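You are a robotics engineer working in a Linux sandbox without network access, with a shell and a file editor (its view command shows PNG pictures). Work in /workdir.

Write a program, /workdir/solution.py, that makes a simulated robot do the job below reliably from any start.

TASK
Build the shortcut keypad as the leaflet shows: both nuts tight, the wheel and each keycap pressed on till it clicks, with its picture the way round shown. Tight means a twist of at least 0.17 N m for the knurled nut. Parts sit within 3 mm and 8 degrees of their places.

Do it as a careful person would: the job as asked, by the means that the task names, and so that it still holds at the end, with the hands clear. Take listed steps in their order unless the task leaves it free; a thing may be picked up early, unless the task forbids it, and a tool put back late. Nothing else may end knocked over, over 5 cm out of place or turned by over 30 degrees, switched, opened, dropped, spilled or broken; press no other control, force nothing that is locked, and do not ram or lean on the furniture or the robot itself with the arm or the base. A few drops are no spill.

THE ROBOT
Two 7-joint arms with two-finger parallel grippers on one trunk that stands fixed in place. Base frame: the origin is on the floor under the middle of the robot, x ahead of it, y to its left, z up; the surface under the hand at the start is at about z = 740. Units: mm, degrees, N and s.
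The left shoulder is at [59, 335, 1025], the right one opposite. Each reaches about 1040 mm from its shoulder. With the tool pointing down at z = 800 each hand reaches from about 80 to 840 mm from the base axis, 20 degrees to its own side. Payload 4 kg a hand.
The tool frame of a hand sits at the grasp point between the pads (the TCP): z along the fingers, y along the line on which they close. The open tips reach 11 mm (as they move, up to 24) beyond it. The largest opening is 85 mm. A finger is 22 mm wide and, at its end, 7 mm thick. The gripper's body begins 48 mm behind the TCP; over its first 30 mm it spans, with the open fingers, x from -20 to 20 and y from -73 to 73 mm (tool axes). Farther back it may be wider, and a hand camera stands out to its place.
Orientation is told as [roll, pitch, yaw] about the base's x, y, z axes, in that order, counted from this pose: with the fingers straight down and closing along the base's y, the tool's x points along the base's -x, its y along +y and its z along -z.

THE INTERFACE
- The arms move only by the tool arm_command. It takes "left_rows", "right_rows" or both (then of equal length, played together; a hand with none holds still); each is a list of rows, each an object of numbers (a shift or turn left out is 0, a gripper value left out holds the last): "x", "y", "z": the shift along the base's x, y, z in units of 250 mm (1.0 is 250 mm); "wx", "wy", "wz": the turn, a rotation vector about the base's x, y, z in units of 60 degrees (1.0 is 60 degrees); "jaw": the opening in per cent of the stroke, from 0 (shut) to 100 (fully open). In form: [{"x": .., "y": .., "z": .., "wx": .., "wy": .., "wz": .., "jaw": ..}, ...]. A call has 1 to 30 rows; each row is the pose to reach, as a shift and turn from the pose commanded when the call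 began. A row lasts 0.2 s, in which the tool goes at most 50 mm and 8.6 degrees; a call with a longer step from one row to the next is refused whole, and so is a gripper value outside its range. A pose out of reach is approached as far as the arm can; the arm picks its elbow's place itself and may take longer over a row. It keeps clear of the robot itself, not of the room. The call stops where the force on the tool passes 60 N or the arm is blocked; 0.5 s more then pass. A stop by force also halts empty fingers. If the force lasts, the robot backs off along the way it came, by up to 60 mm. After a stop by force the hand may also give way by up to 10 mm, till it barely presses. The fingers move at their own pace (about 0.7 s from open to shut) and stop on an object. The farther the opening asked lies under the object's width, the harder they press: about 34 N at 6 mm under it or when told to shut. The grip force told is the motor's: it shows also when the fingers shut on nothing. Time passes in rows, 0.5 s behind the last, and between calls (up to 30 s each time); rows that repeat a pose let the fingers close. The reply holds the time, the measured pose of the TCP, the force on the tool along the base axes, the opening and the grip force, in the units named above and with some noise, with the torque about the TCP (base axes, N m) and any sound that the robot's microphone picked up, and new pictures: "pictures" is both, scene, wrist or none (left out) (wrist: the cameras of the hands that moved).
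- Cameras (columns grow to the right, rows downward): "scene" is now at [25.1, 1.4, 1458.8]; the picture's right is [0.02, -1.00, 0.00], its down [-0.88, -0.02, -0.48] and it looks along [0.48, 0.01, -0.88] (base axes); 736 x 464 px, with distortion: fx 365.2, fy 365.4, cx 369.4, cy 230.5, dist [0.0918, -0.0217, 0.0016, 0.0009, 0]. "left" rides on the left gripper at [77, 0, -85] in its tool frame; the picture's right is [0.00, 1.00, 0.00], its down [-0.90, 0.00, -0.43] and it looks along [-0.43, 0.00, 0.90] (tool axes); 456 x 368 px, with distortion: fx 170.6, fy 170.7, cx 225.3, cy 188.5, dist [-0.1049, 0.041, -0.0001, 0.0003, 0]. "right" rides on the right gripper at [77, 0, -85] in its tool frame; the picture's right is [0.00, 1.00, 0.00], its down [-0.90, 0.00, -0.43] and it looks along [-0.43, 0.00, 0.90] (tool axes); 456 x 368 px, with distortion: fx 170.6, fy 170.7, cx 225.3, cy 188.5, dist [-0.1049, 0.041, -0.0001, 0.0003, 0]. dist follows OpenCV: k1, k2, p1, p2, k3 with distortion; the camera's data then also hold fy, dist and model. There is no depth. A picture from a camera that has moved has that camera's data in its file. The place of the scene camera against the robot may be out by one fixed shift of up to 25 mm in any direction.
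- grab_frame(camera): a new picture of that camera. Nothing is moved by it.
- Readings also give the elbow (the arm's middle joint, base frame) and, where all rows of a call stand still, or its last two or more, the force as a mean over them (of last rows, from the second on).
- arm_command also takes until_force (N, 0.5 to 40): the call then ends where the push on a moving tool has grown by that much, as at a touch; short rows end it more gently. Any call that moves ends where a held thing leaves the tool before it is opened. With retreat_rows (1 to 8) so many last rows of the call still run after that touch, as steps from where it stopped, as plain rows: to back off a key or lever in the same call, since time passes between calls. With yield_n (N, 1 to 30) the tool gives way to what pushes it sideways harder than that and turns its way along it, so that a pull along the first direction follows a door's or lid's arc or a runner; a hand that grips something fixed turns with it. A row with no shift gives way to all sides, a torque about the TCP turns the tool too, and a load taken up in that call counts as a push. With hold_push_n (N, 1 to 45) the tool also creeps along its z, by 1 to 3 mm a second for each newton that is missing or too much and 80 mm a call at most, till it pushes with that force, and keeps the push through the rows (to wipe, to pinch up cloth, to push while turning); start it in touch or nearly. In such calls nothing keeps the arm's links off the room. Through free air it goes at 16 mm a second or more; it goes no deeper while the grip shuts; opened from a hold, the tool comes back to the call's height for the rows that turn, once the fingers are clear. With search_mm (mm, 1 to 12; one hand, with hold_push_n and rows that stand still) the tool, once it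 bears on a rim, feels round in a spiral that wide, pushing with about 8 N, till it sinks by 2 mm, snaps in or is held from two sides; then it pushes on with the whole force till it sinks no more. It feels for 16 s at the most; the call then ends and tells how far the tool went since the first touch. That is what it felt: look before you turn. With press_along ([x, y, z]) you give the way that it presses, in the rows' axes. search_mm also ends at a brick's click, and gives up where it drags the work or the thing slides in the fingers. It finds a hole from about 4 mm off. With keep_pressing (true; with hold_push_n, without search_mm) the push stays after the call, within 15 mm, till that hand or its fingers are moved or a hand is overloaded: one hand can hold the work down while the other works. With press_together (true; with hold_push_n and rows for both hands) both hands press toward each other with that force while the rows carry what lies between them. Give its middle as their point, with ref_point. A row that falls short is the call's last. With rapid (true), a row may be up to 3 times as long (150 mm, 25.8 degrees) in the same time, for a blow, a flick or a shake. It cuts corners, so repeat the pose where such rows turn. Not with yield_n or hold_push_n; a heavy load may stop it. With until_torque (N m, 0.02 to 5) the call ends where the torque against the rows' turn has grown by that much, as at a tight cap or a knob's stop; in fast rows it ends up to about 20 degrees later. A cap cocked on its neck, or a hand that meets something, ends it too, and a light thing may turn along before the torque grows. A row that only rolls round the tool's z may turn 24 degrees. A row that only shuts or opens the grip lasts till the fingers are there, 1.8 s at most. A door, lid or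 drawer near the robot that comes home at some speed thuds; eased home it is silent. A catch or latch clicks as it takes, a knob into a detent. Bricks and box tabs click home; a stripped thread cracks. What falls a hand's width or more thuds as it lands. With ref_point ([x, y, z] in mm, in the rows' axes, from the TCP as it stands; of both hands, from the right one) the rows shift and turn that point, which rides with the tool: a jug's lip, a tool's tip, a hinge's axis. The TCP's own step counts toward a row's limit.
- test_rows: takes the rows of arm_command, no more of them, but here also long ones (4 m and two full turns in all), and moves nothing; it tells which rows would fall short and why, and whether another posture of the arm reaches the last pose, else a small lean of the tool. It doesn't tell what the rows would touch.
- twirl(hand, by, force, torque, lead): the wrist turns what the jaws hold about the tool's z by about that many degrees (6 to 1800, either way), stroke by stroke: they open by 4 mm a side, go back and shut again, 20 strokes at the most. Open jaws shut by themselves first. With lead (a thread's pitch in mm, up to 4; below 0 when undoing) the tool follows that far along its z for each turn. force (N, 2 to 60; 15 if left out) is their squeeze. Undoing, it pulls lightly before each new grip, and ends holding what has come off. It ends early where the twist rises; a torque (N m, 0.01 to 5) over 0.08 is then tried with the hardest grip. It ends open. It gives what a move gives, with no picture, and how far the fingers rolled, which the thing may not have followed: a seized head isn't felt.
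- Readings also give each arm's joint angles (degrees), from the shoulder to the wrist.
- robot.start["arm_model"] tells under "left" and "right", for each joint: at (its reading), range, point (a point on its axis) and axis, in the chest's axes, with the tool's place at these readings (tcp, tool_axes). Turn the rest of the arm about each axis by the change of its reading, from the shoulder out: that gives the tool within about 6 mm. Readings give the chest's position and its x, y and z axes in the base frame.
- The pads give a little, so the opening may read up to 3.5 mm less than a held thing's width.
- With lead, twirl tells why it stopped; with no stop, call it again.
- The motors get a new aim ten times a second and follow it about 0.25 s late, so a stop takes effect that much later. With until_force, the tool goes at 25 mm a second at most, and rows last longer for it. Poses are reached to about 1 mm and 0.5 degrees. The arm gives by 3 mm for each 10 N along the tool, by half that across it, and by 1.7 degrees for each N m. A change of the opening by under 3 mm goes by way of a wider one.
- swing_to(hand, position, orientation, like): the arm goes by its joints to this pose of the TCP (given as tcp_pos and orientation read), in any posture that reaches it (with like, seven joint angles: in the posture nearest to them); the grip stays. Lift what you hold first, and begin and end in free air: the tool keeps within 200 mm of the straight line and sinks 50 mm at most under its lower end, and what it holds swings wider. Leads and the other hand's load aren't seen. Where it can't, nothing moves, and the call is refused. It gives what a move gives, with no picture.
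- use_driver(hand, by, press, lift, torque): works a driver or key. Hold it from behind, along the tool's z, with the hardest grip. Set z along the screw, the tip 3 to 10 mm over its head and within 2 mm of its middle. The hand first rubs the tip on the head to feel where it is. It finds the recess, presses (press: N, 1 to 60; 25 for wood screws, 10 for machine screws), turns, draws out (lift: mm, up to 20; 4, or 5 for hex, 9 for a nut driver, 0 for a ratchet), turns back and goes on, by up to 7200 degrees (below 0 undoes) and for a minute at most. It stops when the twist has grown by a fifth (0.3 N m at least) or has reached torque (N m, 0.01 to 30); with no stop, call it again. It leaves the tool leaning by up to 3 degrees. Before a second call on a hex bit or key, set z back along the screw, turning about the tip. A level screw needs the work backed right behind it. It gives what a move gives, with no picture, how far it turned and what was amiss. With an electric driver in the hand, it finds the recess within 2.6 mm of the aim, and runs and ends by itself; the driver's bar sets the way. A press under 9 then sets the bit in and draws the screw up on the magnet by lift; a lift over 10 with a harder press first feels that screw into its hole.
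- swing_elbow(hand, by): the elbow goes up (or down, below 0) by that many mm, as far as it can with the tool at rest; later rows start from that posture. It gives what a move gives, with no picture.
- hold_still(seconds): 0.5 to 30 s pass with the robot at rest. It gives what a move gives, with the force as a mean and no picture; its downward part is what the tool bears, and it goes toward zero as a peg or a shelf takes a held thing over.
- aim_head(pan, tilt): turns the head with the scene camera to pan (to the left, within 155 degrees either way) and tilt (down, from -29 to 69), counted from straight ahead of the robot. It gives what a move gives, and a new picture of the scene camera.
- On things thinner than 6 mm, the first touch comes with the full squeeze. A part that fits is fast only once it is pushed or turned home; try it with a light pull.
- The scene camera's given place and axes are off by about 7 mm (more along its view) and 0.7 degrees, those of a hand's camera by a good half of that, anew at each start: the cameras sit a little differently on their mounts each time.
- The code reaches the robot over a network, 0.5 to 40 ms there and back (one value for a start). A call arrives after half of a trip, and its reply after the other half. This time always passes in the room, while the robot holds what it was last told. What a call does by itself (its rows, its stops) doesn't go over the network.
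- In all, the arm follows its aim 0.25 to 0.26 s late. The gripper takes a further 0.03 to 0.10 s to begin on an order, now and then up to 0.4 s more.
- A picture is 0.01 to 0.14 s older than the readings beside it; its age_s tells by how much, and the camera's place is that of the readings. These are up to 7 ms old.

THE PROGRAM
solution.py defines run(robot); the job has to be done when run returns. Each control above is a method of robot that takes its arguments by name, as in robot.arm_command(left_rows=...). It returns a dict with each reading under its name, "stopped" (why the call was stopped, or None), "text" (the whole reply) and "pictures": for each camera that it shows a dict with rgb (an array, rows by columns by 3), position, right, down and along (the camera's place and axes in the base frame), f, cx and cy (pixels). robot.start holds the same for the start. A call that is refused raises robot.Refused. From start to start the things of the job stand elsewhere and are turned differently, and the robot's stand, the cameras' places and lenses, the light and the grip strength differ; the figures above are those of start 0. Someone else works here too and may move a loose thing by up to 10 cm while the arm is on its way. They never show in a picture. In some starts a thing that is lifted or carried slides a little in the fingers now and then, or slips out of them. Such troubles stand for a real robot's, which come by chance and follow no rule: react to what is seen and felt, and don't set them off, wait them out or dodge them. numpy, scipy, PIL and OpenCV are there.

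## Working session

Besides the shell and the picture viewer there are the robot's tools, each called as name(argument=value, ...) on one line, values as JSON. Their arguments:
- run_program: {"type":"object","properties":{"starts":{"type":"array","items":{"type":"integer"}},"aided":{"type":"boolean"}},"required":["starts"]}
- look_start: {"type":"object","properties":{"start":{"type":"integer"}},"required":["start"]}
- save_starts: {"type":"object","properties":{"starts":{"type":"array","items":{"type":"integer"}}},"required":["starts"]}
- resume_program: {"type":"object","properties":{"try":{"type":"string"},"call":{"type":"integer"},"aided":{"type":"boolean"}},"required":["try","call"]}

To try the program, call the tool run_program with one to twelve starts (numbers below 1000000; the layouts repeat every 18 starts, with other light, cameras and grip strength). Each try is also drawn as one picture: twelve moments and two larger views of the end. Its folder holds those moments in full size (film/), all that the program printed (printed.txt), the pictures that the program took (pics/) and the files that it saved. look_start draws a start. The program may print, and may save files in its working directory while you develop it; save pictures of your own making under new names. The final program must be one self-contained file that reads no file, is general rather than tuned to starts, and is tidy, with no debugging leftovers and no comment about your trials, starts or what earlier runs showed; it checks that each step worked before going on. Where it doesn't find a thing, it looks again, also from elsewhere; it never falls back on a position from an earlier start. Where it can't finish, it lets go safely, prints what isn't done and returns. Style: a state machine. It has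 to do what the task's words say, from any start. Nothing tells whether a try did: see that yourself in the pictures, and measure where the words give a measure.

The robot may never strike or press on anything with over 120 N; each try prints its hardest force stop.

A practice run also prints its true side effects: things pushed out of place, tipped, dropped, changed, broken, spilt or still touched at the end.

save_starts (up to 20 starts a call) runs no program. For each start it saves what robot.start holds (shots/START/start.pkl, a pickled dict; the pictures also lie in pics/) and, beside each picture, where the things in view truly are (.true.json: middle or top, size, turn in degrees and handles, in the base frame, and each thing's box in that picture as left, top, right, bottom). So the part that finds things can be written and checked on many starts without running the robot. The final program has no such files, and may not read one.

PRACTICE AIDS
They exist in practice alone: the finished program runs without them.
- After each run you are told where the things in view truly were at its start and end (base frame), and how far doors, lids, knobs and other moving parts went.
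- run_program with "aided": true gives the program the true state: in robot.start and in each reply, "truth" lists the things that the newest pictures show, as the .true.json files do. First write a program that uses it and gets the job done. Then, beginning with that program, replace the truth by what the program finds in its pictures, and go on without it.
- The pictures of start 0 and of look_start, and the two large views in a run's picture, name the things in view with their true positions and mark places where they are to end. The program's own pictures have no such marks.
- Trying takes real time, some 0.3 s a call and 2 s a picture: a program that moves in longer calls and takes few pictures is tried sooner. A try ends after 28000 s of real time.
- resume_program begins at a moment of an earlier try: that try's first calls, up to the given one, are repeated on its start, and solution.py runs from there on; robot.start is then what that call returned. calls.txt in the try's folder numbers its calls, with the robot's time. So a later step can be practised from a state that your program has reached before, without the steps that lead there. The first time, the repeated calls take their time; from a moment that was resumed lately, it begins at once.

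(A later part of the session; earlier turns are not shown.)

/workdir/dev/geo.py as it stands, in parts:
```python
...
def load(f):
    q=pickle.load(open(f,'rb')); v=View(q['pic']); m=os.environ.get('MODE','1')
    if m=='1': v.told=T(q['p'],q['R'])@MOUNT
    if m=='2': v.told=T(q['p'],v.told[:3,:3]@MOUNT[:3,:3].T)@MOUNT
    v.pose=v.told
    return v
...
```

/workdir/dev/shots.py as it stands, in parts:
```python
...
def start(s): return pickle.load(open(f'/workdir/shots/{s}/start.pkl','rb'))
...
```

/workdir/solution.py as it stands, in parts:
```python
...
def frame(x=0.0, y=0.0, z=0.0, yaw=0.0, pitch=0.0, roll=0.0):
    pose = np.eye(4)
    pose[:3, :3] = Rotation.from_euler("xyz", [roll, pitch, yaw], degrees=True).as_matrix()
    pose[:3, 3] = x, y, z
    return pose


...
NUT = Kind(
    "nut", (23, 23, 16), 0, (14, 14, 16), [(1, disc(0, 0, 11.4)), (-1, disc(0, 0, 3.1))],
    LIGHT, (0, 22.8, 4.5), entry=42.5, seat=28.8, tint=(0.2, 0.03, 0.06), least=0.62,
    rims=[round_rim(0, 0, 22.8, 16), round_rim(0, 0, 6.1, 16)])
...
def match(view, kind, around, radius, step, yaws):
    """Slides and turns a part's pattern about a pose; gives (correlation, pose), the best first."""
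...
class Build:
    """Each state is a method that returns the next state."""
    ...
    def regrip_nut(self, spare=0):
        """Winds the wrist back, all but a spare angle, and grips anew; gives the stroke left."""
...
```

run_program(starts=[172,173,174,175,176,177,178,179,180,181,182,183])

```text
start 172: the program ran to its end; ended at 1402 s after 826 calls; force stops 0; side effects: none; picture: runs/065_start172/film.png
truly, at the start (base frame, mm): keypad case middle [467.0, 4.0, 761.0], turned -93.0 degrees; flat battery middle [350.0, 25.0, 746.0], turned -156.0 degrees; switch board middle [471.0, 241.0, 751.0], turned 91.0 degrees; key plate middle [596.0, 134.0, 744.0], turned 73.0 degrees; knurled nut middle [464.0, -154.0, 748.0], turned -160.0 degrees; knurled nut middle [585.0, -8.0, 748.0], turned 151.0 degrees; red keycap middle [547.0, -87.0, 746.0], turned 176.0 degrees; green keycap middle [435.0, -408.0, 746.0], turned -60.0 degrees; yellow keycap middle [536.0, -320.0, 746.0], turned -94.0 degrees; blue keycap middle [606.0, -326.0, 746.0], turned -42.0 degrees; white keycap middle [503.0, -232.0, 746.0], turned 52.0 degrees; black keycap middle [653.0, -58.0, 746.0], turned 26.0 degrees; orange keycap middle [354.0, -117.0, 746.0], turned 119.0 degrees; purple keycap middle [336.0, -38.0, 746.0], turned 179.0 degrees; keypad wheel middle [362.0, -157.0, 748.0], turned 87.0 degrees; pastels middle [548.0, -600.0, 750.0], turned -84.0 degrees
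truly, at the end (base frame, mm): keypad case middle [468.0, 3.0, 761.0], turned -94.0 degrees; switch board middle [468.0, 3.0, 770.0], turned 87.0 degrees; key plate middle [468.0, 3.0, 765.0], turned 87.0 degrees; knurled nut middle [473.0, 86.0, 777.0], turned 72.0 degrees; knurled nut middle [463.0, -80.0, 777.0], turned 166.0 degrees; red keycap middle [448.0, -46.0, 779.0], turned 86.0 degrees; green keycap middle [449.0, -23.0, 779.0], turned 86.0 degrees; yellow keycap middle [451.0, 0.0, 779.0], turned 86.0 degrees; blue keycap middle [452.0, 23.0, 779.0], turned 87.0 degrees; white keycap middle [482.0, -48.0, 779.0], turned 86.0 degrees; black keycap middle [483.0, -25.0, 779.0], turned 86.0 degrees; orange keycap middle [485.0, -2.0, 779.0], turned 87.0 degrees; purple keycap middle [486.0, 21.0, 779.0], turned 87.0 degrees; keypad wheel middle [471.0, 52.0, 779.0], turned 23.0 degrees; putty eraser middle [448.0, -610.0, 749.0], turned -98.0 degrees; lid middle [700.0, 570.0, 908.0], turned -95.0 degrees
setback: the fingers did not close on the battery
setback: the part slipped out of the fingers
setback: the part slipped out of the fingers
the keypad is built

start 173: the program ran to its end; ended at 1315 s after 779 calls; force stops 0; side effects: none; picture: runs/065_start173/film.png
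truly, at the start (base frame, mm): keypad case middle [536.0, 66.0, 761.0], turned -109.0 degrees; flat battery middle [357.0, 246.0, 746.0], turned 28.0 degrees; switch board middle [514.0, 310.0, 751.0], turned -96.0 degrees; key plate middle [657.0, 294.0, 744.0], turned -90.0 degrees; knurled nut middle [672.0, 32.0, 748.0], turned -69.0 degrees; knurled nut middle [679.0, 102.0, 748.0], turned -22.0 degrees; red keycap middle [570.0, -170.0, 746.0], turned -114.0 degrees; green keycap middle [577.0, -242.0, 746.0], turned 123.0 degrees; yellow keycap middle [329.0, 154.0, 746.0], turned 17.0 degrees; blue keycap middle [637.0, 132.0, 746.0], turned -152.0 degrees; white keycap middle [420.0, 191.0, 746.0], turned 66.0 degrees; black keycap middle [710.0, -247.0, 746.0], turned -77.0 degrees; orange keycap middle [430.0, 83.0, 746.0], turned -41.0 degrees; purple keycap middle [617.0, -201.0, 746.0], turned 105.0 degrees; keypad wheel middle [418.0, -20.0, 748.0], turned -58.0 degrees; keypad leaflet middle [842.0, 188.0, 873.0], turned -100.0 degrees
truly, at the end (base frame, mm): keypad case middle [537.0, 65.0, 761.0], turned -111.0 degrees; switch board middle [537.0, 64.0, 770.0], turned -111.0 degrees; key plate middle [537.0, 64.0, 765.0], turned -111.0 degrees; knurled nut middle [507.0, -13.0, 777.0], turned -129.0 degrees; knurled nut middle [567.0, 142.0, 777.0], turned -43.0 degrees; red keycap middle [571.0, 105.0, 779.0], turned -110.0 degrees; green keycap middle [563.0, 83.0, 779.0], turned -111.0 degrees; yellow keycap middle [554.0, 62.0, 779.0], turned -112.0 degrees; blue keycap middle [546.0, 41.0, 779.0], turned -111.0 degrees; white keycap middle [539.0, 117.0, 779.0], turned -111.0 degrees; black keycap middle [531.0, 96.0, 779.0], turned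 -111.0 degrees; orange keycap middle [523.0, 74.0, 779.0], turned -111.0 degrees; purple keycap middle [514.0, 53.0, 779.0], turned -111.0 degrees; keypad wheel middle [520.0, 19.0, 779.0], turned -139.0 degrees; putty eraser middle [498.0, -510.0, 749.0], turned -98.0 degrees; pastels middle [598.0, -500.0, 750.0], turned -84.0 degrees
the keypad is built

start 174: the program ran to its end; ended at 502 s after 320 calls; force stops 0; side effects: none; picture: runs/065_start174/film.png
truly, at the start (base frame, mm): keypad case middle [344.0, 25.0, 761.0], turned -87.0 degrees; flat battery middle [354.0, 261.0, 746.0], turned 159.0 degrees; switch board middle [440.0, 150.0, 751.0], turned -93.0 degrees; key plate middle [585.0, 250.0, 744.0], turned -86.0 degrees; knurled nut middle [361.0, 180.0, 748.0], turned 168.0 degrees; knurled nut middle [447.0, -65.0, 748.0], turned 159.0 degrees; red keycap middle [583.0, -262.0, 746.0], turned 163.0 degrees; green keycap middle [518.0, -154.0, 746.0], turned 106.0 degrees; yellow keycap middle [594.0, -213.0, 746.0], turned 130.0 degrees; blue keycap middle [424.0, -190.0, 746.0], turned 135.0 degrees; white keycap middle [526.0, -75.0, 746.0], turned -57.0 degrees; black keycap middle [680.0, -266.0, 746.0], turned -161.0 degrees; orange keycap middle [549.0, -193.0, 746.0], turned 121.0 degrees; purple keycap middle [499.0, -19.0, 746.0], turned -123.0 degrees; keypad wheel middle [473.0, -388.0, 748.0], turned -19.0 degrees; keypad leaflet middle [803.0, 51.0, 873.0], turned -84.0 degrees
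truly, at the end (base frame, mm): keypad case middle [343.0, 25.0, 761.0], turned -87.0 degrees; switch board middle [344.0, 25.0, 770.0], turned -87.0 degrees; key plate middle [344.0, 24.0, 765.0], turned -87.0 degrees; knurled nut middle [339.0, 108.0, 777.0], turned 108.0 degrees; knurled nut middle [447.0, -65.0, 748.0], turned 159.0 degrees; red keycap middle [583.0, -262.0, 746.0], turned 163.0 degrees; green keycap middle [518.0, -154.0, 746.0], turned 106.0 degrees; yellow keycap middle [594.0, -213.0, 746.0], turned 130.0 degrees; blue keycap middle [424.0, -190.0, 746.0], turned 135.0 degrees; white keycap middle [526.0, -75.0, 746.0], turned -57.0 degrees; black keycap middle [680.0, -266.0, 746.0], turned -161.0 degrees; orange keycap middle [549.0, -193.0, 746.0], turned 121.0 degrees; purple keycap middle [499.0, -19.0, 746.0], turned -123.0 degrees; keypad wheel middle [473.0, -388.0, 748.0], turned -19.0 degrees; putty eraser middle [448.0, -610.0, 749.0], turned -98.0 degrees; pastels middle [548.0, -600.0, 750.0], turned -84.0 degrees
setback: the left hand fell short of its goal
setback: the left hand fell short of its goal
setback: the left hand fell short of its goal
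setback: the left hand fell short of its goal
setback: the left hand fell short of its goal
setback: the left hand fell short of its goal
setback: the left hand fell short of its goal
setback: the left hand fell short of its goal
setback: the left hand fell short of its goal
setback: the left hand fell short of its goal
setback: the left hand fell short of its goal
setback: the left hand fell short of its goal
setback: the left hand fell short of its goal
setback: the left hand fell short of its goal
setback: the left hand fell short of its goal
setback: the left hand fell short of its goal
setback: the left hand fell short of its goal
setback: the left hand fell short of its goal
setback: the left hand fell short of its goal
the hands could not be cleared: the left hand fell short of its goal
not done: nut, red keycap, green keycap, white keycap, black keycap, yellow keycap, orange keycap, blue keycap, purple keycap, wheel

start 175: the program ran to its end; ended at 1438 s after 893 calls; force stops 0; side effects: none; picture: runs/065_start175/film.png
truly, at the start (base frame, mm): keypad case middle [434.0, 40.0, 761.0], turned 109.0 degrees; flat battery middle [317.0, 64.0, 746.0], turned -68.0 degrees; switch board middle [415.0, 252.0, 751.0], turned 94.0 degrees; key plate middle [542.0, 281.0, 744.0], turned -96.0 degrees; knurled nut middle [605.0, 29.0, 748.0], turned 75.0 degrees; knurled nut middle [556.0, 62.0, 748.0], turned 118.0 degrees; red keycap middle [557.0, -30.0, 746.0], turned 162.0 degrees; green keycap middle [335.0, -138.0, 746.0], turned 77.0 degrees; yellow keycap middle [388.0, -230.0, 746.0], turned -23.0 degrees; blue keycap middle [608.0, -239.0, 746.0], turned -146.0 degrees; white keycap middle [437.0, -350.0, 746.0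], turned -36.0 degrees; black keycap middle [403.0, -114.0, 746.0], turned 151.0 degrees; orange keycap middle [448.0, -259.0, 746.0], turned 156.0 degrees; purple keycap middle [280.0, -201.0, 746.0], turned 47.0 degrees; keypad wheel middle [652.0, -181.0, 748.0], turned 72.0 degrees; keypad leaflet middle [743.0, 81.0, 873.0], turned -88.0 degrees
truly, at the end (base frame, mm): keypad case middle [430.0, 39.0, 761.0], turned 92.0 degrees; switch board middle [430.0, 39.0, 770.0], turned 92.0 degrees; key plate middle [430.0, 39.0, 765.0], turned 92.0 degrees; knurled nut middle [427.0, 122.0, 777.0], turned 114.0 degrees; knurled nut middle [433.0, -44.0, 777.0], turned 147.0 degrees; red keycap middle [415.0, -12.0, 779.0], turned 92.0 degrees; green keycap middle [414.0, 11.0, 779.0], turned 93.0 degrees; yellow keycap middle [413.0, 34.0, 779.0], turned 93.0 degrees; blue keycap middle [412.0, 57.0, 779.0], turned 93.0 degrees; white keycap middle [449.0, -10.0, 779.0], turned 92.0 degrees; black keycap middle [448.0, 13.0, 779.0], turned 92.0 degrees; orange keycap middle [447.0, 36.0, 779.0], turned 92.0 degrees; purple keycap middle [446.0, 59.0, 779.0], turned 93.0 degrees; keypad wheel middle [428.0, 88.0, 779.0], turned 163.0 degrees; putty eraser middle [398.0, -560.0, 749.0], turned -98.0 degrees; pastels middle [498.0, -550.0, 750.0], turned -84.0 degrees
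setback: the battery does not go in
setback: the fingers did not close on the nut
setback: the part slipped out of the fingers
setback: the part slipped out of the fingers
the keypad is built

start 176: the program ran to its end; ended at 1333 s after 798 calls; force stops 0; side effects: none; picture: runs/065_start176/film.png
truly, at the start (base frame, mm): keypad case middle [473.0, -37.0, 761.0], turned -18.0 degrees; flat battery middle [443.0, 165.0, 746.0], turned -127.0 degrees; switch board middle [368.0, 331.0, 751.0], turned 2.0 degrees; key plate middle [565.0, 243.0, 744.0], turned 82.0 degrees; knurled nut middle [650.0, 79.0, 748.0], turned 6.0 degrees; knurled nut middle [384.0, -152.0, 748.0], turned 111.0 degrees; red keycap middle [290.0, -78.0, 746.0], turned 14.0 degrees; green keycap middle [427.0, -211.0, 746.0], turned -47.0 degrees; yellow keycap middle [370.0, 82.0, 746.0], turned -69.0 degrees; blue keycap middle [492.0, 97.0, 746.0], turned 104.0 degrees; white keycap middle [449.0, -260.0, 746.0], turned -39.0 degrees; black keycap middle [570.0, -322.0, 746.0], turned -177.0 degrees; orange keycap middle [480.0, -131.0, 746.0], turned 29.0 degrees; purple keycap middle [592.0, 114.0, 746.0], turned 154.0 degrees; keypad wheel middle [543.0, -178.0, 748.0], turned -172.0 degrees; lid middle [700.0, 620.0, 908.0], turned -95.0 degrees
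truly, at the end (base frame, mm): keypad case middle [473.0, -40.0, 761.0], turned -31.0 degrees; switch board middle [473.0, -40.0, 770.0], turned 149.0 degrees; key plate middle [473.0, -40.0, 765.0], turned 149.0 degrees; knurled nut middle [544.0, -83.0, 777.0], turned 116.0 degrees; knurled nut middle [402.0, 2.0, 777.0], turned 73.0 degrees; red keycap middle [507.0, -81.0, 779.0], turned 149.0 degrees; green keycap middle [487.0, -69.0, 779.0], turned 149.0 degrees; yellow keycap middle [468.0, -57.0, 779.0], turned 149.0 degrees; blue keycap middle [448.0, -45.0, 779.0], turned 149.0 degrees; white keycap middle [525.0, -51.0, 779.0], turned 149.0 degrees; black keycap middle [505.0, -40.0, 779.0], turned 149.0 degrees; orange keycap middle [485.0, -28.0, 779.0], turned 149.0 degrees; purple keycap middle [465.0, -16.0, 779.0], turned 149.0 degrees; keypad wheel middle [431.0, -15.0, 779.0], turned -142.0 degrees; putty eraser middle [448.0, -560.0, 749.0], turned -98.0 degrees; pastels middle [548.0, -550.0, 750.0], turned -84.0 degrees
setback: the fingers did not close on the white keycap
the keypad is built

start 177: the program ran to its end; ended at 1305 s after 807 calls; force stops 0; side effects: none; picture: runs/065_start177/film.png
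truly, at the start (base frame, mm): keypad case middle [431.0, -19.0, 761.0], turned -90.0 degrees; flat battery middle [331.0, 304.0, 746.0], turned 70.0 degrees; switch board middle [456.0, 205.0, 751.0], turned -85.0 degrees; key plate middle [550.0, 73.0, 744.0], turned 91.0 degrees; knurled nut middle [283.0, -53.0, 748.0], turned -176.0 degrees; knurled nut middle [349.0, -123.0, 748.0], turned 61.0 degrees; red keycap middle [428.0, -238.0, 746.0], turned 78.0 degrees; green keycap middle [392.0, -163.0, 746.0], turned 79.0 degrees; yellow keycap middle [370.0, 44.0, 746.0], turned 53.0 degrees; blue keycap middle [397.0, -290.0, 746.0], turned -92.0 degrees; white keycap middle [562.0, -290.0, 746.0], turned 47.0 degrees; black keycap middle [514.0, -119.0, 746.0], turned 169.0 degrees; orange keycap middle [457.0, -176.0, 746.0], turned 12.0 degrees; purple keycap middle [308.0, 5.0, 746.0], turned 106.0 degrees; keypad wheel middle [350.0, -10.0, 748.0], turned -76.0 degrees; pastels middle [498.0, -600.0, 750.0], turned -84.0 degrees
truly, at the end (base frame, mm): keypad case middle [429.0, -19.0, 761.0], turned -97.0 degrees; switch board middle [429.0, -19.0, 770.0], turned -97.0 degrees; key plate middle [428.0, -18.0, 765.0], turned -97.0 degrees; knurled nut middle [439.0, 64.0, 777.0], turned 115.0 degrees; knurled nut middle [418.0, -101.0, 777.0], turned 104.0 degrees; red keycap middle [452.0, 29.0, 779.0], turned -97.0 degrees; green keycap middle [449.0, 6.0, 779.0], turned -97.0 degrees; yellow keycap middle [446.0, -17.0, 779.0], turned -98.0 degrees; blue keycap middle [443.0, -40.0, 779.0], turned -97.0 degrees; white keycap middle [418.0, 33.0, 779.0], turned -97.0 degrees; black keycap middle [415.0, 10.0, 779.0], turned -97.0 degrees;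 orange keycap middle [412.0, -12.0, 779.0], turned -97.0 degrees; purple keycap middle [409.0, -35.0, 779.0], turned -97.0 degrees; keypad wheel middle [422.0, -67.0, 779.0], turned -142.0 degrees; lid middle [650.0, 570.0, 908.0], turned -95.0 degrees; putty eraser middle [398.0, -610.0, 749.0], turned -98.0 degrees
setback: the fingers did not close on the yellow keycap
the keypad is built

start 178: the program ran to its end; ended at 1287 s after 787 calls; force stops 0; side effects: none; picture: runs/065_start178/film.png
truly, at the start (base frame, mm): keypad case middle [446.0, 49.0, 761.0], turned -91.0 degrees; flat battery middle [364.0, -10.0, 746.0], turned 52.0 degrees; switch board middle [396.0, 277.0, 751.0], turned -112.0 degrees; key plate middle [567.0, 323.0, 744.0], turned -75.0 degrees; knurled nut middle [262.0, 153.0, 748.0], turned -132.0 degrees; knurled nut middle [255.0, 207.0, 748.0], turned -27.0 degrees; red keycap middle [348.0, -98.0, 746.0], turned -47.0 degrees; green keycap middle [395.0, -78.0, 746.0], turned -176.0 degrees; yellow keycap middle [422.0, -277.0, 746.0], turned -8.0 degrees; blue keycap middle [326.0, -236.0, 746.0], turned -2.0 degrees; white keycap middle [321.0, 55.0, 746.0], turned 26.0 degrees; black keycap middle [509.0, 32.0, 746.0], turned 14.0 degrees; orange keycap middle [560.0, -137.0, 746.0], turned 87.0 degrees; purple keycap middle [271.0, 49.0, 746.0], turned -135.0 degrees; keypad wheel middle [509.0, -152.0, 748.0], turned 164.0 degrees; keypad leaflet middle [742.0, 113.0, 873.0], turned -90.0 degrees
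truly, at the end (base frame, mm): keypad case middle [446.0, 48.0, 761.0], turned -91.0 degrees; switch board middle [447.0, 48.0, 770.0], turned -91.0 degrees; key plate middle [447.0, 48.0, 765.0], turned -91.0 degrees; knurled nut middle [448.0, 131.0, 777.0], turned 163.0 degrees; knurled nut middle [444.0, -35.0, 777.0], turned -153.0 degrees; red keycap middle [465.0, 98.0, 779.0], turned -92.0 degrees; green keycap middle [464.0, 75.0, 779.0], turned -92.0 degrees; yellow keycap middle [464.0, 52.0, 779.0], turned -92.0 degrees; blue keycap middle [463.0, 29.0, 779.0], turned -91.0 degrees; white keycap middle [431.0, 99.0, 779.0], turned -91.0 degrees; black keycap middle [430.0, 76.0, 779.0], turned -91.0 degrees; orange keycap middle [430.0, 53.0, 779.0], turned -92.0 degrees; purple keycap middle [429.0, 30.0, 779.0], turned -92.0 degrees; keypad wheel middle [446.0, -1.0, 779.0], turned 133.0 degrees; putty eraser middle [398.0, -510.0, 749.0], turned -98.0 degrees; pastels middle [498.0, -500.0, 750.0], turned -84.0 degrees
setback: the fingers did not close on the board
the keypad is built

start 179: the program ran to its end; ended at 1413 s after 817 calls; force stops 0; side effects: none; picture: runs/065_start179/film.png
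truly, at the start (base frame, mm): keypad case middle [490.0, -117.0, 761.0], turned -4.0 degrees; flat battery middle [437.0, 103.0, 746.0], turned 38.0 degrees; switch board middle [467.0, 262.0, 751.0], turned -75.0 degrees; key plate middle [657.0, 281.0, 744.0], turned -74.0 degrees; knurled nut middle [377.0, 192.0, 748.0], turned 150.0 degrees; knurled nut middle [652.0, 126.0, 748.0], turned 27.0 degrees; red keycap middle [574.0, -303.0, 746.0], turned -163.0 degrees; green keycap middle [417.0, -190.0, 746.0], turned -176.0 degrees; yellow keycap middle [526.0, 60.0, 746.0], turned 122.0 degrees; blue keycap middle [558.0, -198.0, 746.0], turned 53.0 degrees; white keycap middle [682.0, -275.0, 746.0], turned 35.0 degrees; black keycap middle [707.0, -63.0, 746.0], turned -135.0 degrees; orange keycap middle [480.0, -227.0, 746.0], turned -75.0 degrees; purple keycap middle [422.0, -298.0, 746.0], turned 166.0 degrees; keypad wheel middle [579.0, 86.0, 748.0], turned -29.0 degrees; pastels middle [598.0, -550.0, 750.0], turned -84.0 degrees
truly, at the end (base frame, mm): keypad case middle [495.0, -110.0, 761.0], turned -13.0 degrees; switch board middle [495.0, -111.0, 770.0], turned 167.0 degrees; key plate middle [495.0, -111.0, 765.0], turned 167.0 degrees; knurled nut middle [576.0, -128.0, 777.0], turned -147.0 degrees; knurled nut middle [414.0, -92.0, 777.0], turned 97.0 degrees; red keycap middle [540.0, -138.0, 779.0], turned 168.0 degrees; green keycap middle [518.0, -133.0, 779.0], turned 167.0 degrees; yellow keycap middle [495.0, -128.0, 779.0], turned 167.0 degrees; blue keycap middle [473.0, -123.0, 779.0], turned 167.0 degrees; white keycap middle [548.0, -105.0, 779.0], turned 167.0 degrees; black keycap middle [525.0, -100.0, 779.0],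 turned 168.0 degrees; orange keycap middle [503.0, -95.0, 779.0], turned 168.0 degrees; purple keycap middle [480.0, -90.0, 779.0], turned 168.0 degrees; keypad wheel middle [447.0, -100.0, 779.0], turned 109.0 degrees; putty eraser middle [498.0, -560.0, 749.0], turned -98.0 degrees; pastels middle [598.0, -550.0, 750.0], turned -84.0 degrees
setback: the part slipped out of the fingers
setback: the part slipped out of the fingers
the keypad is built

start 180: the program ran to its end; ended at 1286 s after 780 calls; force stops 0; side effects: none; picture: runs/065_start180/film.png
truly, at the start (base frame, mm): keypad case middle [500.0, -83.0, 761.0], turned -4.0 degrees; flat battery middle [496.0, 166.0, 746.0], turned 110.0 degrees; switch board middle [566.0, 137.0, 751.0], turned -89.0 degrees; key plate middle [669.0, 203.0, 744.0], turned 92.0 degrees; knurled nut middle [474.0, 60.0, 748.0], turned -157.0 degrees; knurled nut middle [508.0, -169.0, 748.0], turned -50.0 degrees; red keycap middle [606.0, -236.0, 746.0], turned 51.0 degrees; green keycap middle [359.0, -98.0, 746.0], turned -152.0 degrees; yellow keycap middle [351.0, -209.0, 746.0], turned -79.0 degrees; blue keycap middle [651.0, 5.0, 746.0], turned -149.0 degrees; white keycap middle [423.0, 63.0, 746.0], turned 81.0 degrees; black keycap middle [543.0, -9.0, 746.0], turned -55.0 degrees; orange keycap middle [432.0, -239.0, 746.0], turned 169.0 degrees; purple keycap middle [396.0, -298.0, 746.0], turned -163.0 degrees; keypad wheel middle [369.0, 81.0, 748.0], turned 106.0 degrees; putty eraser middle [498.0, -610.0, 749.0], turned -98.0 degrees
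truly, at the end (base frame, mm): keypad case middle [502.0, -79.0, 761.0], turned -10.0 degrees; switch board middle [502.0, -80.0, 770.0], turned 170.0 degrees; key plate middle [502.0, -79.0, 765.0], turned 170.0 degrees; knurled nut middle [584.0, -93.0, 777.0], turned -41.0 degrees; knurled nut middle [420.0, -65.0, 777.0], turned 24.0 degrees; red keycap middle [548.0, -105.0, 779.0], turned 170.0 degrees; green keycap middle [526.0, -101.0, 779.0], turned 171.0 degrees; yellow keycap middle [503.0, -97.0, 779.0], turned 171.0 degrees; blue keycap middle [480.0, -93.0, 779.0], turned 170.0 degrees; white keycap middle [554.0, -71.0, 779.0], turned 170.0 degrees; black keycap middle [531.0, -67.0, 779.0], turned 170.0 degrees; orange keycap middle [509.0, -64.0, 779.0], turned 170.0 degrees; purple keycap middle [486.0, -60.0, 779.0], turned 171.0 degrees; keypad wheel middle [454.0, -71.0, 779.0], turned -114.0 degrees; putty eraser middle [498.0, -610.0, 749.0], turned -98.0 degrees; pastels middle [598.0, -600.0, 750.0], turned -84.0 degrees
setback: the fingers did not close on the nut
the keypad is built

start 181: the program ran to its end; ended at 1315 s after 771 calls; force stops 0; side effects: none; picture: runs/065_start181/film.png
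truly, at the start (base frame, mm): keypad case middle [455.0, 17.0, 761.0], turned -170.0 degrees; flat battery middle [323.0, 148.0, 746.0], turned 70.0 degrees; switch board middle [394.0, 295.0, 751.0], turned 12.0 degrees; key plate middle [591.0, 214.0, 744.0], turned -98.0 degrees; knurled nut middle [320.0, -156.0, 748.0], turned -18.0 degrees; knurled nut middle [394.0, 171.0, 748.0], turned -19.0 degrees; red keycap middle [442.0, -95.0, 746.0], turned -136.0 degrees; green keycap middle [407.0, -311.0, 746.0], turned 44.0 degrees; yellow keycap middle [479.0, -152.0, 746.0], turned 127.0 degrees; blue keycap middle [438.0, -165.0, 746.0], turned 36.0 degrees; white keycap middle [360.0, -457.0, 746.0], turned -173.0 degrees; black keycap middle [631.0, -425.0, 746.0], turned -111.0 degrees; orange keycap middle [526.0, -128.0, 746.0], turned 45.0 degrees; purple keycap middle [649.0, -129.0, 746.0], turned 51.0 degrees; keypad wheel middle [630.0, -86.0, 748.0], turned 103.0 degrees; keypad leaflet middle [786.0, 86.0, 873.0], turned -93.0 degrees
truly, at the end (base frame, mm): keypad case middle [457.0, 18.0, 761.0], turned -170.0 degrees; switch board middle [457.0, 18.0, 770.0], turned 10.0 degrees; key plate middle [457.0, 17.0, 765.0], turned 10.0 degrees; knurled nut middle [538.0, 32.0, 777.0], turned -12.0 degrees; knurled nut middle [375.0, 3.0, 777.0], turned -68.0 degrees; red keycap middle [405.0, 26.0, 779.0], turned 10.0 degrees; green keycap middle [427.0, 30.0, 779.0], turned 10.0 degrees; yellow keycap middle [450.0, 34.0, 779.0], turned 10.0 degrees; blue keycap middle [473.0, 38.0, 779.0], turned 10.0 degrees; white keycap middle [411.0, -8.0, 779.0], turned 10.0 degrees; black keycap middle [433.0, -4.0, 779.0], turned 10.0 degrees;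 orange keycap middle [456.0, 0.0, 779.0], turned 10.0 degrees; purple keycap middle [479.0, 4.0, 779.0], turned 10.0 degrees; keypad wheel middle [505.0, 26.0, 779.0], turned 114.0 degrees; putty eraser middle [448.0, -610.0, 749.0], turned -98.0 degrees; lid middle [700.0, 570.0, 908.0], turned -95.0 degrees
the keypad is built

start 182: the program ran to its end; ended at 1537 s after 893 calls; force stops 0; side effects: none; picture: runs/065_start182/film.png
truly, at the start (base frame, mm): keypad case middle [448.0, 80.0, 761.0], turned -90.0 degrees; flat battery middle [286.0, 194.0, 746.0], turned 107.0 degrees; switch board middle [371.0, 340.0, 751.0], turned -90.0 degrees; key plate middle [538.0, 294.0, 744.0], turned -88.0 degrees; knurled nut middle [354.0, 3.0, 748.0], turned -178.0 degrees; knurled nut middle [531.0, 24.0, 748.0], turned -143.0 degrees; red keycap middle [588.0, -76.0, 746.0], turned 123.0 degrees; green keycap middle [394.0, -54.0, 746.0], turned 5.0 degrees; yellow keycap middle [541.0, -96.0, 746.0], turned -155.0 degrees; blue keycap middle [323.0, -210.0, 746.0], turned -162.0 degrees; white keycap middle [430.0, -113.0, 746.0], turned 143.0 degrees; black keycap middle [345.0, -82.0, 746.0], turned -56.0 degrees; orange keycap middle [355.0, -254.0, 746.0], turned -130.0 degrees; purple keycap middle [575.0, 17.0, 746.0], turned 51.0 degrees; keypad wheel middle [433.0, -53.0, 748.0], turned -177.0 degrees; keypad leaflet middle [717.0, 127.0, 873.0], turned -89.0 degrees
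truly, at the end (base frame, mm): keypad case middle [450.0, 78.0, 761.0], turned -92.0 degrees; switch board middle [450.0, 78.0, 770.0], turned -92.0 degrees; key plate middle [450.0, 78.0, 765.0], turned -92.0 degrees; knurled nut middle [453.0, 161.0, 777.0], turned 116.0 degrees; knurled nut middle [447.0, -5.0, 777.0], turned -75.0 degrees; red keycap middle [469.0, 127.0, 779.0], turned -92.0 degrees; green keycap middle [468.0, 104.0, 779.0], turned -92.0 degrees; yellow keycap middle [467.0, 81.0, 779.0], turned -92.0 degrees; blue keycap middle [466.0, 58.0, 779.0], turned -92.0 degrees; white keycap middle [435.0, 128.0, 779.0], turned -91.0 degrees; black keycap middle [434.0, 105.0, 779.0], turned -92.0 degrees; orange keycap middle [433.0, 82.0, 779.0], turned -92.0 degrees; purple keycap middle [432.0, 59.0, 779.0], turned -92.0 degrees; keypad wheel middle [448.0, 29.0, 779.0], turned -178.0 degrees; putty eraser middle [398.0, -510.0, 749.0], turned -98.0 degrees; pastels middle [498.0, -500.0, 750.0], turned -84.0 degrees
setback: the part slipped out of the fingers
setback: the part slipped out of the fingers
setback: the part slipped out of the fingers
setback: the part slipped out of the fingers
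setback: the fingers did not close on the black keycap
the keypad is built

start 183: the program ran to its end; ended at 1295 s after 783 calls; force stops 0; side effects: none; picture: runs/065_start183/film.png
truly, at the start (base frame, mm): keypad case middle [265.0, -28.0, 761.0], turned 96.0 degrees; flat battery middle [436.0, 108.0, 746.0], turned -67.0 degrees; switch board middle [355.0, 277.0, 751.0], turned 137.0 degrees; key plate middle [556.0, 277.0, 744.0], turned -84.0 degrees; knurled nut middle [494.0, 132.0, 748.0], turned 60.0 degrees; knurled nut middle [443.0, -57.0, 748.0], turned 17.0 degrees; red keycap middle [353.0, -17.0, 746.0], turned -15.0 degrees; green keycap middle [278.0, -254.0, 746.0], turned -172.0 degrees; yellow keycap middle [362.0, -156.0, 746.0], turned -75.0 degrees; blue keycap middle [398.0, 12.0, 746.0], turned -127.0 degrees; white keycap middle [544.0, -93.0, 746.0], turned -91.0 degrees; black keycap middle [414.0, -305.0, 746.0], turned -24.0 degrees; orange keycap middle [485.0, -97.0, 746.0], turned -119.0 degrees; purple keycap middle [577.0, 91.0, 746.0], turned 63.0 degrees; keypad wheel middle [507.0, -34.0, 748.0], turned -13.0 degrees; keypad leaflet middle [749.0, 3.0, 873.0], turned -81.0 degrees
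truly, at the end (base frame, mm): keypad case middle [275.0, -28.0, 761.0], turned 91.0 degrees; switch board middle [275.0, -28.0, 770.0], turned 91.0 degrees; key plate middle [275.0, -28.0, 765.0], turned 91.0 degrees; knurled nut middle [276.0, -111.0, 777.0], turned 55.0 degrees; knurled nut middle [274.0, 55.0, 777.0], turned 42.0 degrees; red keycap middle [259.0, -78.0, 779.0], turned 91.0 degrees; green keycap middle [258.0, -55.0, 779.0], turned 91.0 degrees; yellow keycap middle [258.0, -32.0, 779.0], turned 91.0 degrees; blue keycap middle [257.0, -9.0, 779.0], turned 91.0 degrees; white keycap middle [293.0, -78.0, 779.0], turned 91.0 degrees; black keycap middle [292.0, -55.0, 779.0], turned 91.0 degrees; orange keycap middle [292.0, -32.0, 779.0], turned 91.0 degrees; purple keycap middle [291.0, -9.0, 779.0], turned 91.0 degrees; keypad wheel middle [274.0, 21.0, 779.0], turned -74.0 degrees; putty eraser middle [398.0, -560.0, 749.0], turned -98.0 degrees; pastels middle [498.0, -550.0, 750.0], turned -84.0 degrees
the keypad is built
```

View /workdir/runs/065_start174/film.png

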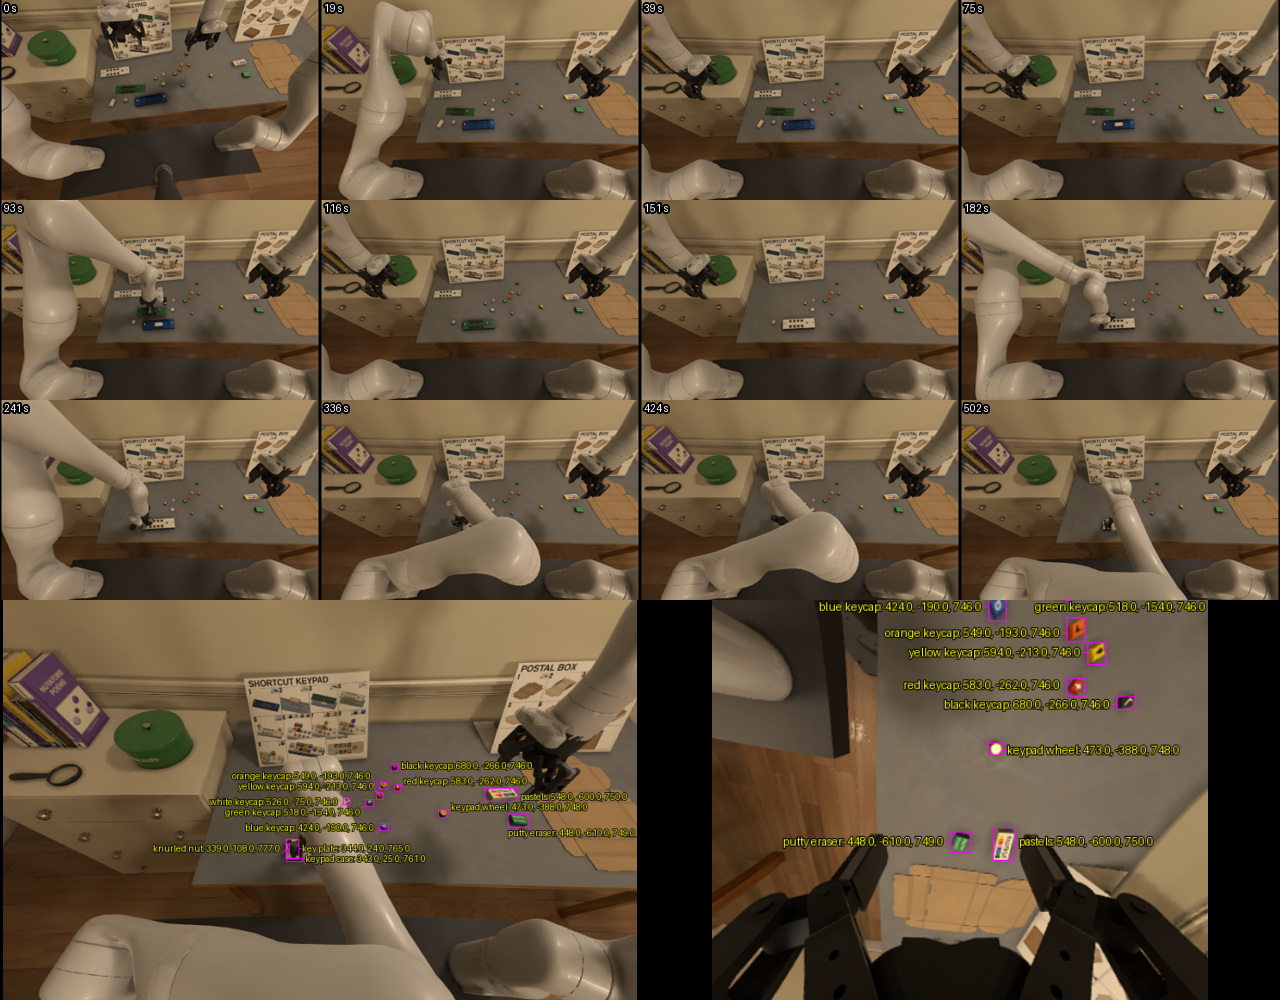

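```bash
cd /workdir; sed -n 262,292p runs/065_start174/calls.txt | tr '\n' ';'; ls runs/065_start174/pics | tail -6; grep -A14 "^FEEL_NUT done=3" runs/058_start156/log.txt | cut -c1-170; grep -h "joints" runs/058_start156/log.txt | head -12
```

```text
262 439.0 s arm_command;263 439.7 s arm_command;264 440.4 s arm_command;265 445.3 s arm_command;266 446.2 s arm_command;267 446.9 s arm_command;268 447.6 s arm_command;269 448.8 s arm_command;270 449.5 s arm_command;271 450.2 s arm_command;272 450.9 s arm_command;273 453.9 s arm_command;274 454.8 s arm_command;275 455.7 s arm_command;276 456.7 s arm_command;277 459.9 s arm_command;278 460.6 s arm_command;279 461.7 s arm_command;280 462.4 s arm_command;281 462.4 s grab_frame;282 467.2 s arm_command;283 468.4 s arm_command;284 469.1 s arm_command;285 470.2 s arm_command;286 470.9 s arm_command;287 472.0 s arm_command;288 472.7 s arm_command;289 473.8 s arm_command;290 474.5 s arm_command;291 475.6 s arm_command;292 476.4 s arm_command;118_left.json
118_left.png
129_left.json
129_left.png
320_left.json
320_left.png
FEEL_NUT done=3 #246 t411 nut left turn=30 part(339.8 109.0 28.8 y-26.9) keypad(343.2 26.3 0.0 y-86.9) cpu0.0
    #247 t413 l n3 jaw=70 -> 298.2 47.7 92.1 y-172.4 w70.4 F[0.0, -0.5, 0.4] M[0.01, -0.03, 0.01]   
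    #248 t413 l n1 -> 298.5 48.1 92.2 y-172.3 w70.4 F[0.5, 0.3, 0.1] M[-0.01, 0.0, 0.01]   
CHECK done=4 #249 t413 nut left turn=30 part(339.8 109.0 28.8 y-26.9) keypad(343.2 26.2 0.0 y-86.9) cpu0.3
    #250 t419 l n17 -> 399.8 421.0 280.4 y79.7 w70.4 F[0.5, 0.2, 0.3] M[-0.02, 0.01, -0.02]   
    joints [-33.   9. -20. 102.   3.  70. 112.] [-32.   9. -20. 102.   3.  70. 112.]
SURVEY done=4 #251 t420 nut left turn=30 part(339.8 109.0 28.8 y-26.9) keypad(343.2 26.2 0.0 y-86.9) cpu0.9
CHOOSE done=4 #251 t420 nut left turn=30 partNone keypad(343.2 26.2 0.0 y-86.9) cpu0.0
    #252 t424 l n11 jaw=70 -> 385.7 212.7 93.0 y40.3 w70.4 F[-0.1, -0.2, 0.0] M[0.02, -0.02, 0.02]   
    #253 t426 l n1 -> 385.8 211.5 92.7 y40.3 w70.4 F[-0.3, -0.8, 0.1] M[0.01, 0.0, 0.0]   
SEARCH done=4 #254 t426 nut left turn=30 part(361.3 180.3 0.0 y0.0) keypad(343.2 26.2 0.0 y-86.9) cpu0.6
    #255 t428 l n2 jaw=32 -> 360.6 180.7 92.4 y29.8 w32.3 F[0.0, 0.5, -0.5] M[-0.01, -0.03, 0.0]   
    #256 t428 l n1 -> 361.1 180.8 92.4 y29.9 w32.3 F[-0.9, -0.5, 0.8] M[0.0, 0.0, 0.0]   
AIM done=4 #257 t428 nut left turn=30 part(361.2 180.1 0.0 y0.0) keypad(343.2 26.2 0.0 y-86.9) cpu0.7
    #258 t430 l n1 -> 361.5 180.6 78.0 y30.0 w32.3 F[-0.5, -0.6, -0.5] M[-0.02, 0.02, 0.01]   
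    joints [  0.   8.  17. 103.  -2.  69. 118.] [-32.   9. -20. 102.   3.  70. 112.]
    joints [-30.   9. -17. 102.   3.  69. 112.] [-32.   9. -20. 102.   3.  70. 112.]
    joints [-30.   9. -17. 102.   3.  69. 112.] [-32.   9. -20. 102.   3.  70. 112.]
    joints [-29.   8. -16. 103.   2.  69. 113.] [-32.   9. -20. 102.   3.  70. 112.]
    joints [-11.   8.   5. 103.  -1.  69. 116.] [-32.   9. -20. 102.   3.  70. 112.]
    joints [-40.  10. -30. 102.   5.  69. 109.] [-32.   9. -20. 102.   3.  70. 112.]
    joints [-30.   9. -18. 102.   3.  69. 111.] [-32.   9. -20. 102.   3.  70. 112.]
    joints [-32.   9. -20. 102.   4.  69. 111.] [-32.   9. -20. 102.   3.  70. 112.]
    joints [-33.   9. -20. 102.   3.  70. 112.] [-32.   9. -20. 102.   3.  70. 112.]
    joints [-47.  11. -38. 102.   7.  69. 107.] [-32.   9. -19. 102.   3.  70. 112.]
    joints [-47.  11. -38. 102.   7.  70. 107.] [-36.  10. -25. 102.   4.  69. 110.]
    joints [-47.  11. -38. 102.   7.  70. 107.] [-36.  10. -25. 102.   4.  69. 110.]
```

```bash
cd /workdir; awk 'NR>=130 && NR<=205 {printf "%d:%.1f ", $1, $2-p} {p=$2}' runs/065_start174/calls.txt; echo; sed -n '150p;200p' runs/065_start174/calls.txt; cp dev/solution_final_065.py solution.py; cat >> solution.py <<'EOF'


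def run(robot):
    def show(tag, r):
        print(tag, r["left_tcp_pos"], r["left_orientation"], r["left_joint angles"], r["left_elbow"], r["stopped"], [l for l in r["text"].splitlines() if not re.match("left_|right_|time_s|chest|head", l)])
    print([(j.get("range")) for j in robot.start["arm_model"]["left"]["joints"]] if "arm_model" in robot.start and "joints" in robot.start["arm_model"]["left"] else "")
    show("now", robot.hold_still(seconds=0.5))
    for k in range(3):
        try:
            show("elbow", robot.swing_elbow(hand="left", by=300))
        except robot.Refused as e:
            print(e)
EOF
```

```text
130:0.9 131:7.2 132:0.9 133:3.8 134:0.7 135:0.9 136:0.9 137:7.2 138:0.7 139:0.9 140:3.8 141:0.9 142:1.1 143:0.9 144:7.2 145:0.7 146:1.4 147:3.8 148:0.7 149:0.9 150:0.9 151:7.2 152:1.3 153:4.1 154:0.7 155:0.9 156:1.0 157:7.2 158:0.9 159:4.0 160:0.7 161:0.9 162:0.9 163:7.2 164:0.9 165:4.2 166:0.9 167:0.9 168:0.9 169:4.8 170:1.1 171:2.7 172:0.7 173:1.0 174:0.7 175:0.7 176:0.7 177:4.5 178:0.9 179:0.8 180:0.7 181:0.9 182:0.7 183:0.7 184:0.7 185:1.5 186:0.9 187:0.7 188:0.8 189:0.9 190:0.7 191:0.7 192:0.7 193:7.5 194:0.9 195:0.7 196:0.7 197:0.9 198:0.7 199:0.8 200:0.7 201:6.9 202:0.9 203:0.7 204:0.7 205:1.1 
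150 265.0 s arm_command
200 351.9 s arm_command
```

resume_program(try="065_start174", call=282)

```text
start 174: the program ran to its end; ended at 471 s after 4 calls; force stops 0; side effects: none; picture: runs/066_start174/film.png
truly, at the start (base frame, mm): keypad case middle [344.0, 25.0, 761.0], turned -87.0 degrees; flat battery middle [354.0, 261.0, 746.0], turned 159.0 degrees; switch board middle [440.0, 150.0, 751.0], turned -93.0 degrees; key plate middle [585.0, 250.0, 744.0], turned -86.0 degrees; knurled nut middle [361.0, 180.0, 748.0], turned 168.0 degrees; knurled nut middle [447.0, -65.0, 748.0], turned 159.0 degrees; red keycap middle [583.0, -262.0, 746.0], turned 163.0 degrees; green keycap middle [518.0, -154.0, 746.0], turned 106.0 degrees; yellow keycap middle [594.0, -213.0, 746.0], turned 130.0 degrees; blue keycap middle [424.0, -190.0, 746.0], turned 135.0 degrees; white keycap middle [526.0, -75.0, 746.0], turned -57.0 degrees; black keycap middle [680.0, -266.0, 746.0], turned -161.0 degrees; orange keycap middle [549.0, -193.0, 746.0], turned 121.0 degrees; purple keycap middle [499.0, -19.0, 746.0], turned -123.0 degrees; keypad wheel middle [473.0, -388.0, 748.0], turned -19.0 degrees; keypad leaflet middle [803.0, 51.0, 873.0], turned -84.0 degrees
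truly, at the end (base frame, mm): keypad case middle [343.0, 25.0, 761.0], turned -87.0 degrees; flat battery middle [344.0, 24.0, 752.0], turned 93.0 degrees; switch board middle [344.0, 25.0, 770.0], turned -87.0 degrees; key plate middle [344.0, 24.0, 765.0], turned -87.0 degrees; knurled nut middle [339.0, 108.0, 777.0], turned 108.0 degrees; knurled nut middle [447.0, -65.0, 748.0], turned 159.0 degrees; red keycap middle [583.0, -262.0, 746.0], turned 163.0 degrees; green keycap middle [518.0, -154.0, 746.0], turned 106.0 degrees; yellow keycap middle [594.0, -213.0, 746.0], turned 130.0 degrees; blue keycap middle [424.0, -190.0, 746.0], turned 135.0 degrees; white keycap middle [526.0, -75.0, 746.0], turned -57.0 degrees; black keycap middle [680.0, -266.0, 746.0], turned -161.0 degrees; orange keycap middle [549.0, -193.0, 746.0], turned 121.0 degrees; purple keycap middle [499.0, -19.0, 746.0], turned -123.0 degrees; keypad wheel middle [473.0, -388.0, 748.0], turned -19.0 degrees; putty eraser middle [448.0, -610.0, 749.0], turned -98.0 degrees

now [304.1, 29.0, 832.0] [-0.2, -0.1, 18.7] [100.0, 62.0, 89.4, 116.9, -65.1, 77.1, 175.2] [7.9, -38.8, 1218.5] None []
elbow [304.1, 29.0, 832.1] [-0.2, -0.1, 18.7] [100.0, 62.0, 89.4, 116.9, -65.1, 77.1, 175.2] [7.9, -38.8, 1218.5] None ['left hand out of reach, approached as far as the arm can: row 1']
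elbow [304.1, 29.0, 832.1] [-0.2, -0.1, 18.7] [100.0, 62.0, 89.4, 116.9, -65.1, 77.1, 175.2] [7.9, -38.8, 1218.5] None ['left hand out of reach, approached as far as the arm can: row 1']
elbow [304.1, 29.0, 832.0] [-0.2, -0.1, 18.7] [100.0, 62.0, 89.4, 116.9, -65.1, 77.1, 175.2] [7.9, -38.8, 1218.5] None ['left hand out of reach, approached as far as the arm can: row 1']
```

```bash
cd /workdir; python3 - <<'EOF'
import pickle
s=pickle.load(open('shots/0/start.pkl','rb'))
m=s['arm_model']['left']
print(type(m), str(m)[:900])
EOF
cp dev/solution_final_065.py solution.py; cat > dev/m3.py <<'EOF'


class Keep:
    def __init__(s, r): s.r = r; s.start = s.last = r.start; s.Refused = r.Refused; s.j = np.zeros(7); s.n = 0
    def __getattr__(s, n):
        def f(**k):
            r = s.last = getattr(s.r, n)(**k); s.n += 1
            j = np.array(r["left_joint angles"])
            if np.abs(j - s.j).max() > 4:
                print(s.n, n[:5], len(k.get("left_rows", [])), "push" * ("hold_push_n" in k), "yaw", r["left_orientation"][2], j.round().astype(int), np.round(r["left_elbow"]), [l[:80] for l in r["text"].splitlines() if not re.match("left_|right_|time_s|chest|head", l)] or "")
                s.j = j
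            return r
        return f


def run(robot):
    robot = Keep(robot)
    b = Build(robot)
    b.kind, b.pose = NUT, frame(339.5, 108, 33)
    state = b.run_down
    for _ in range(9):
        state = state()
        if state != b.run_down:
            break
    b.regrip_nut()
EOF
cat dev/m3.py >> solution.py
```

```text
<class 'dict'> {'at': [-12.31, 30.38, -47.28, 82.34, 22.41, 76.99, 143.92], 'range': [[-175.0, 175.0], [-126.0, 126.0], [-175.0, 175.0], [2.0, 145.0], [-175.0, 175.0], [-117.0, 117.0], [-175.0, 175.0]], 'point': [[60.0, 330.0, -128.4], [58.9, 335.2, 0.0], [161.4, 364.2, 181.5], [262.4, 381.7, 365.4], [423.5, 257.1, 320.8], [506.9, 196.3, 297.0], [506.8, 196.1, 129.6]], 'axis': [[0.0, 0.0, -1.0], [-0.2131, 0.977, 0.0], [0.4941, 0.1078, 0.8627], [0.4746, 0.7979, -0.3715], [0.7878, -0.5734, -0.225], [0.5884, 0.8085, 0.0], [0.0001, -0.0001, -1.0]], 'slides': [False, False, False, False, False, False, False], 'tcp': [506.8, 196.1, -12.5], 'tool_axes': [[-1.0, -0.0006, -0.0001], [-0.0006, 1.0, -0.0001], [0.0001, -0.0001, -1.0]]}
```

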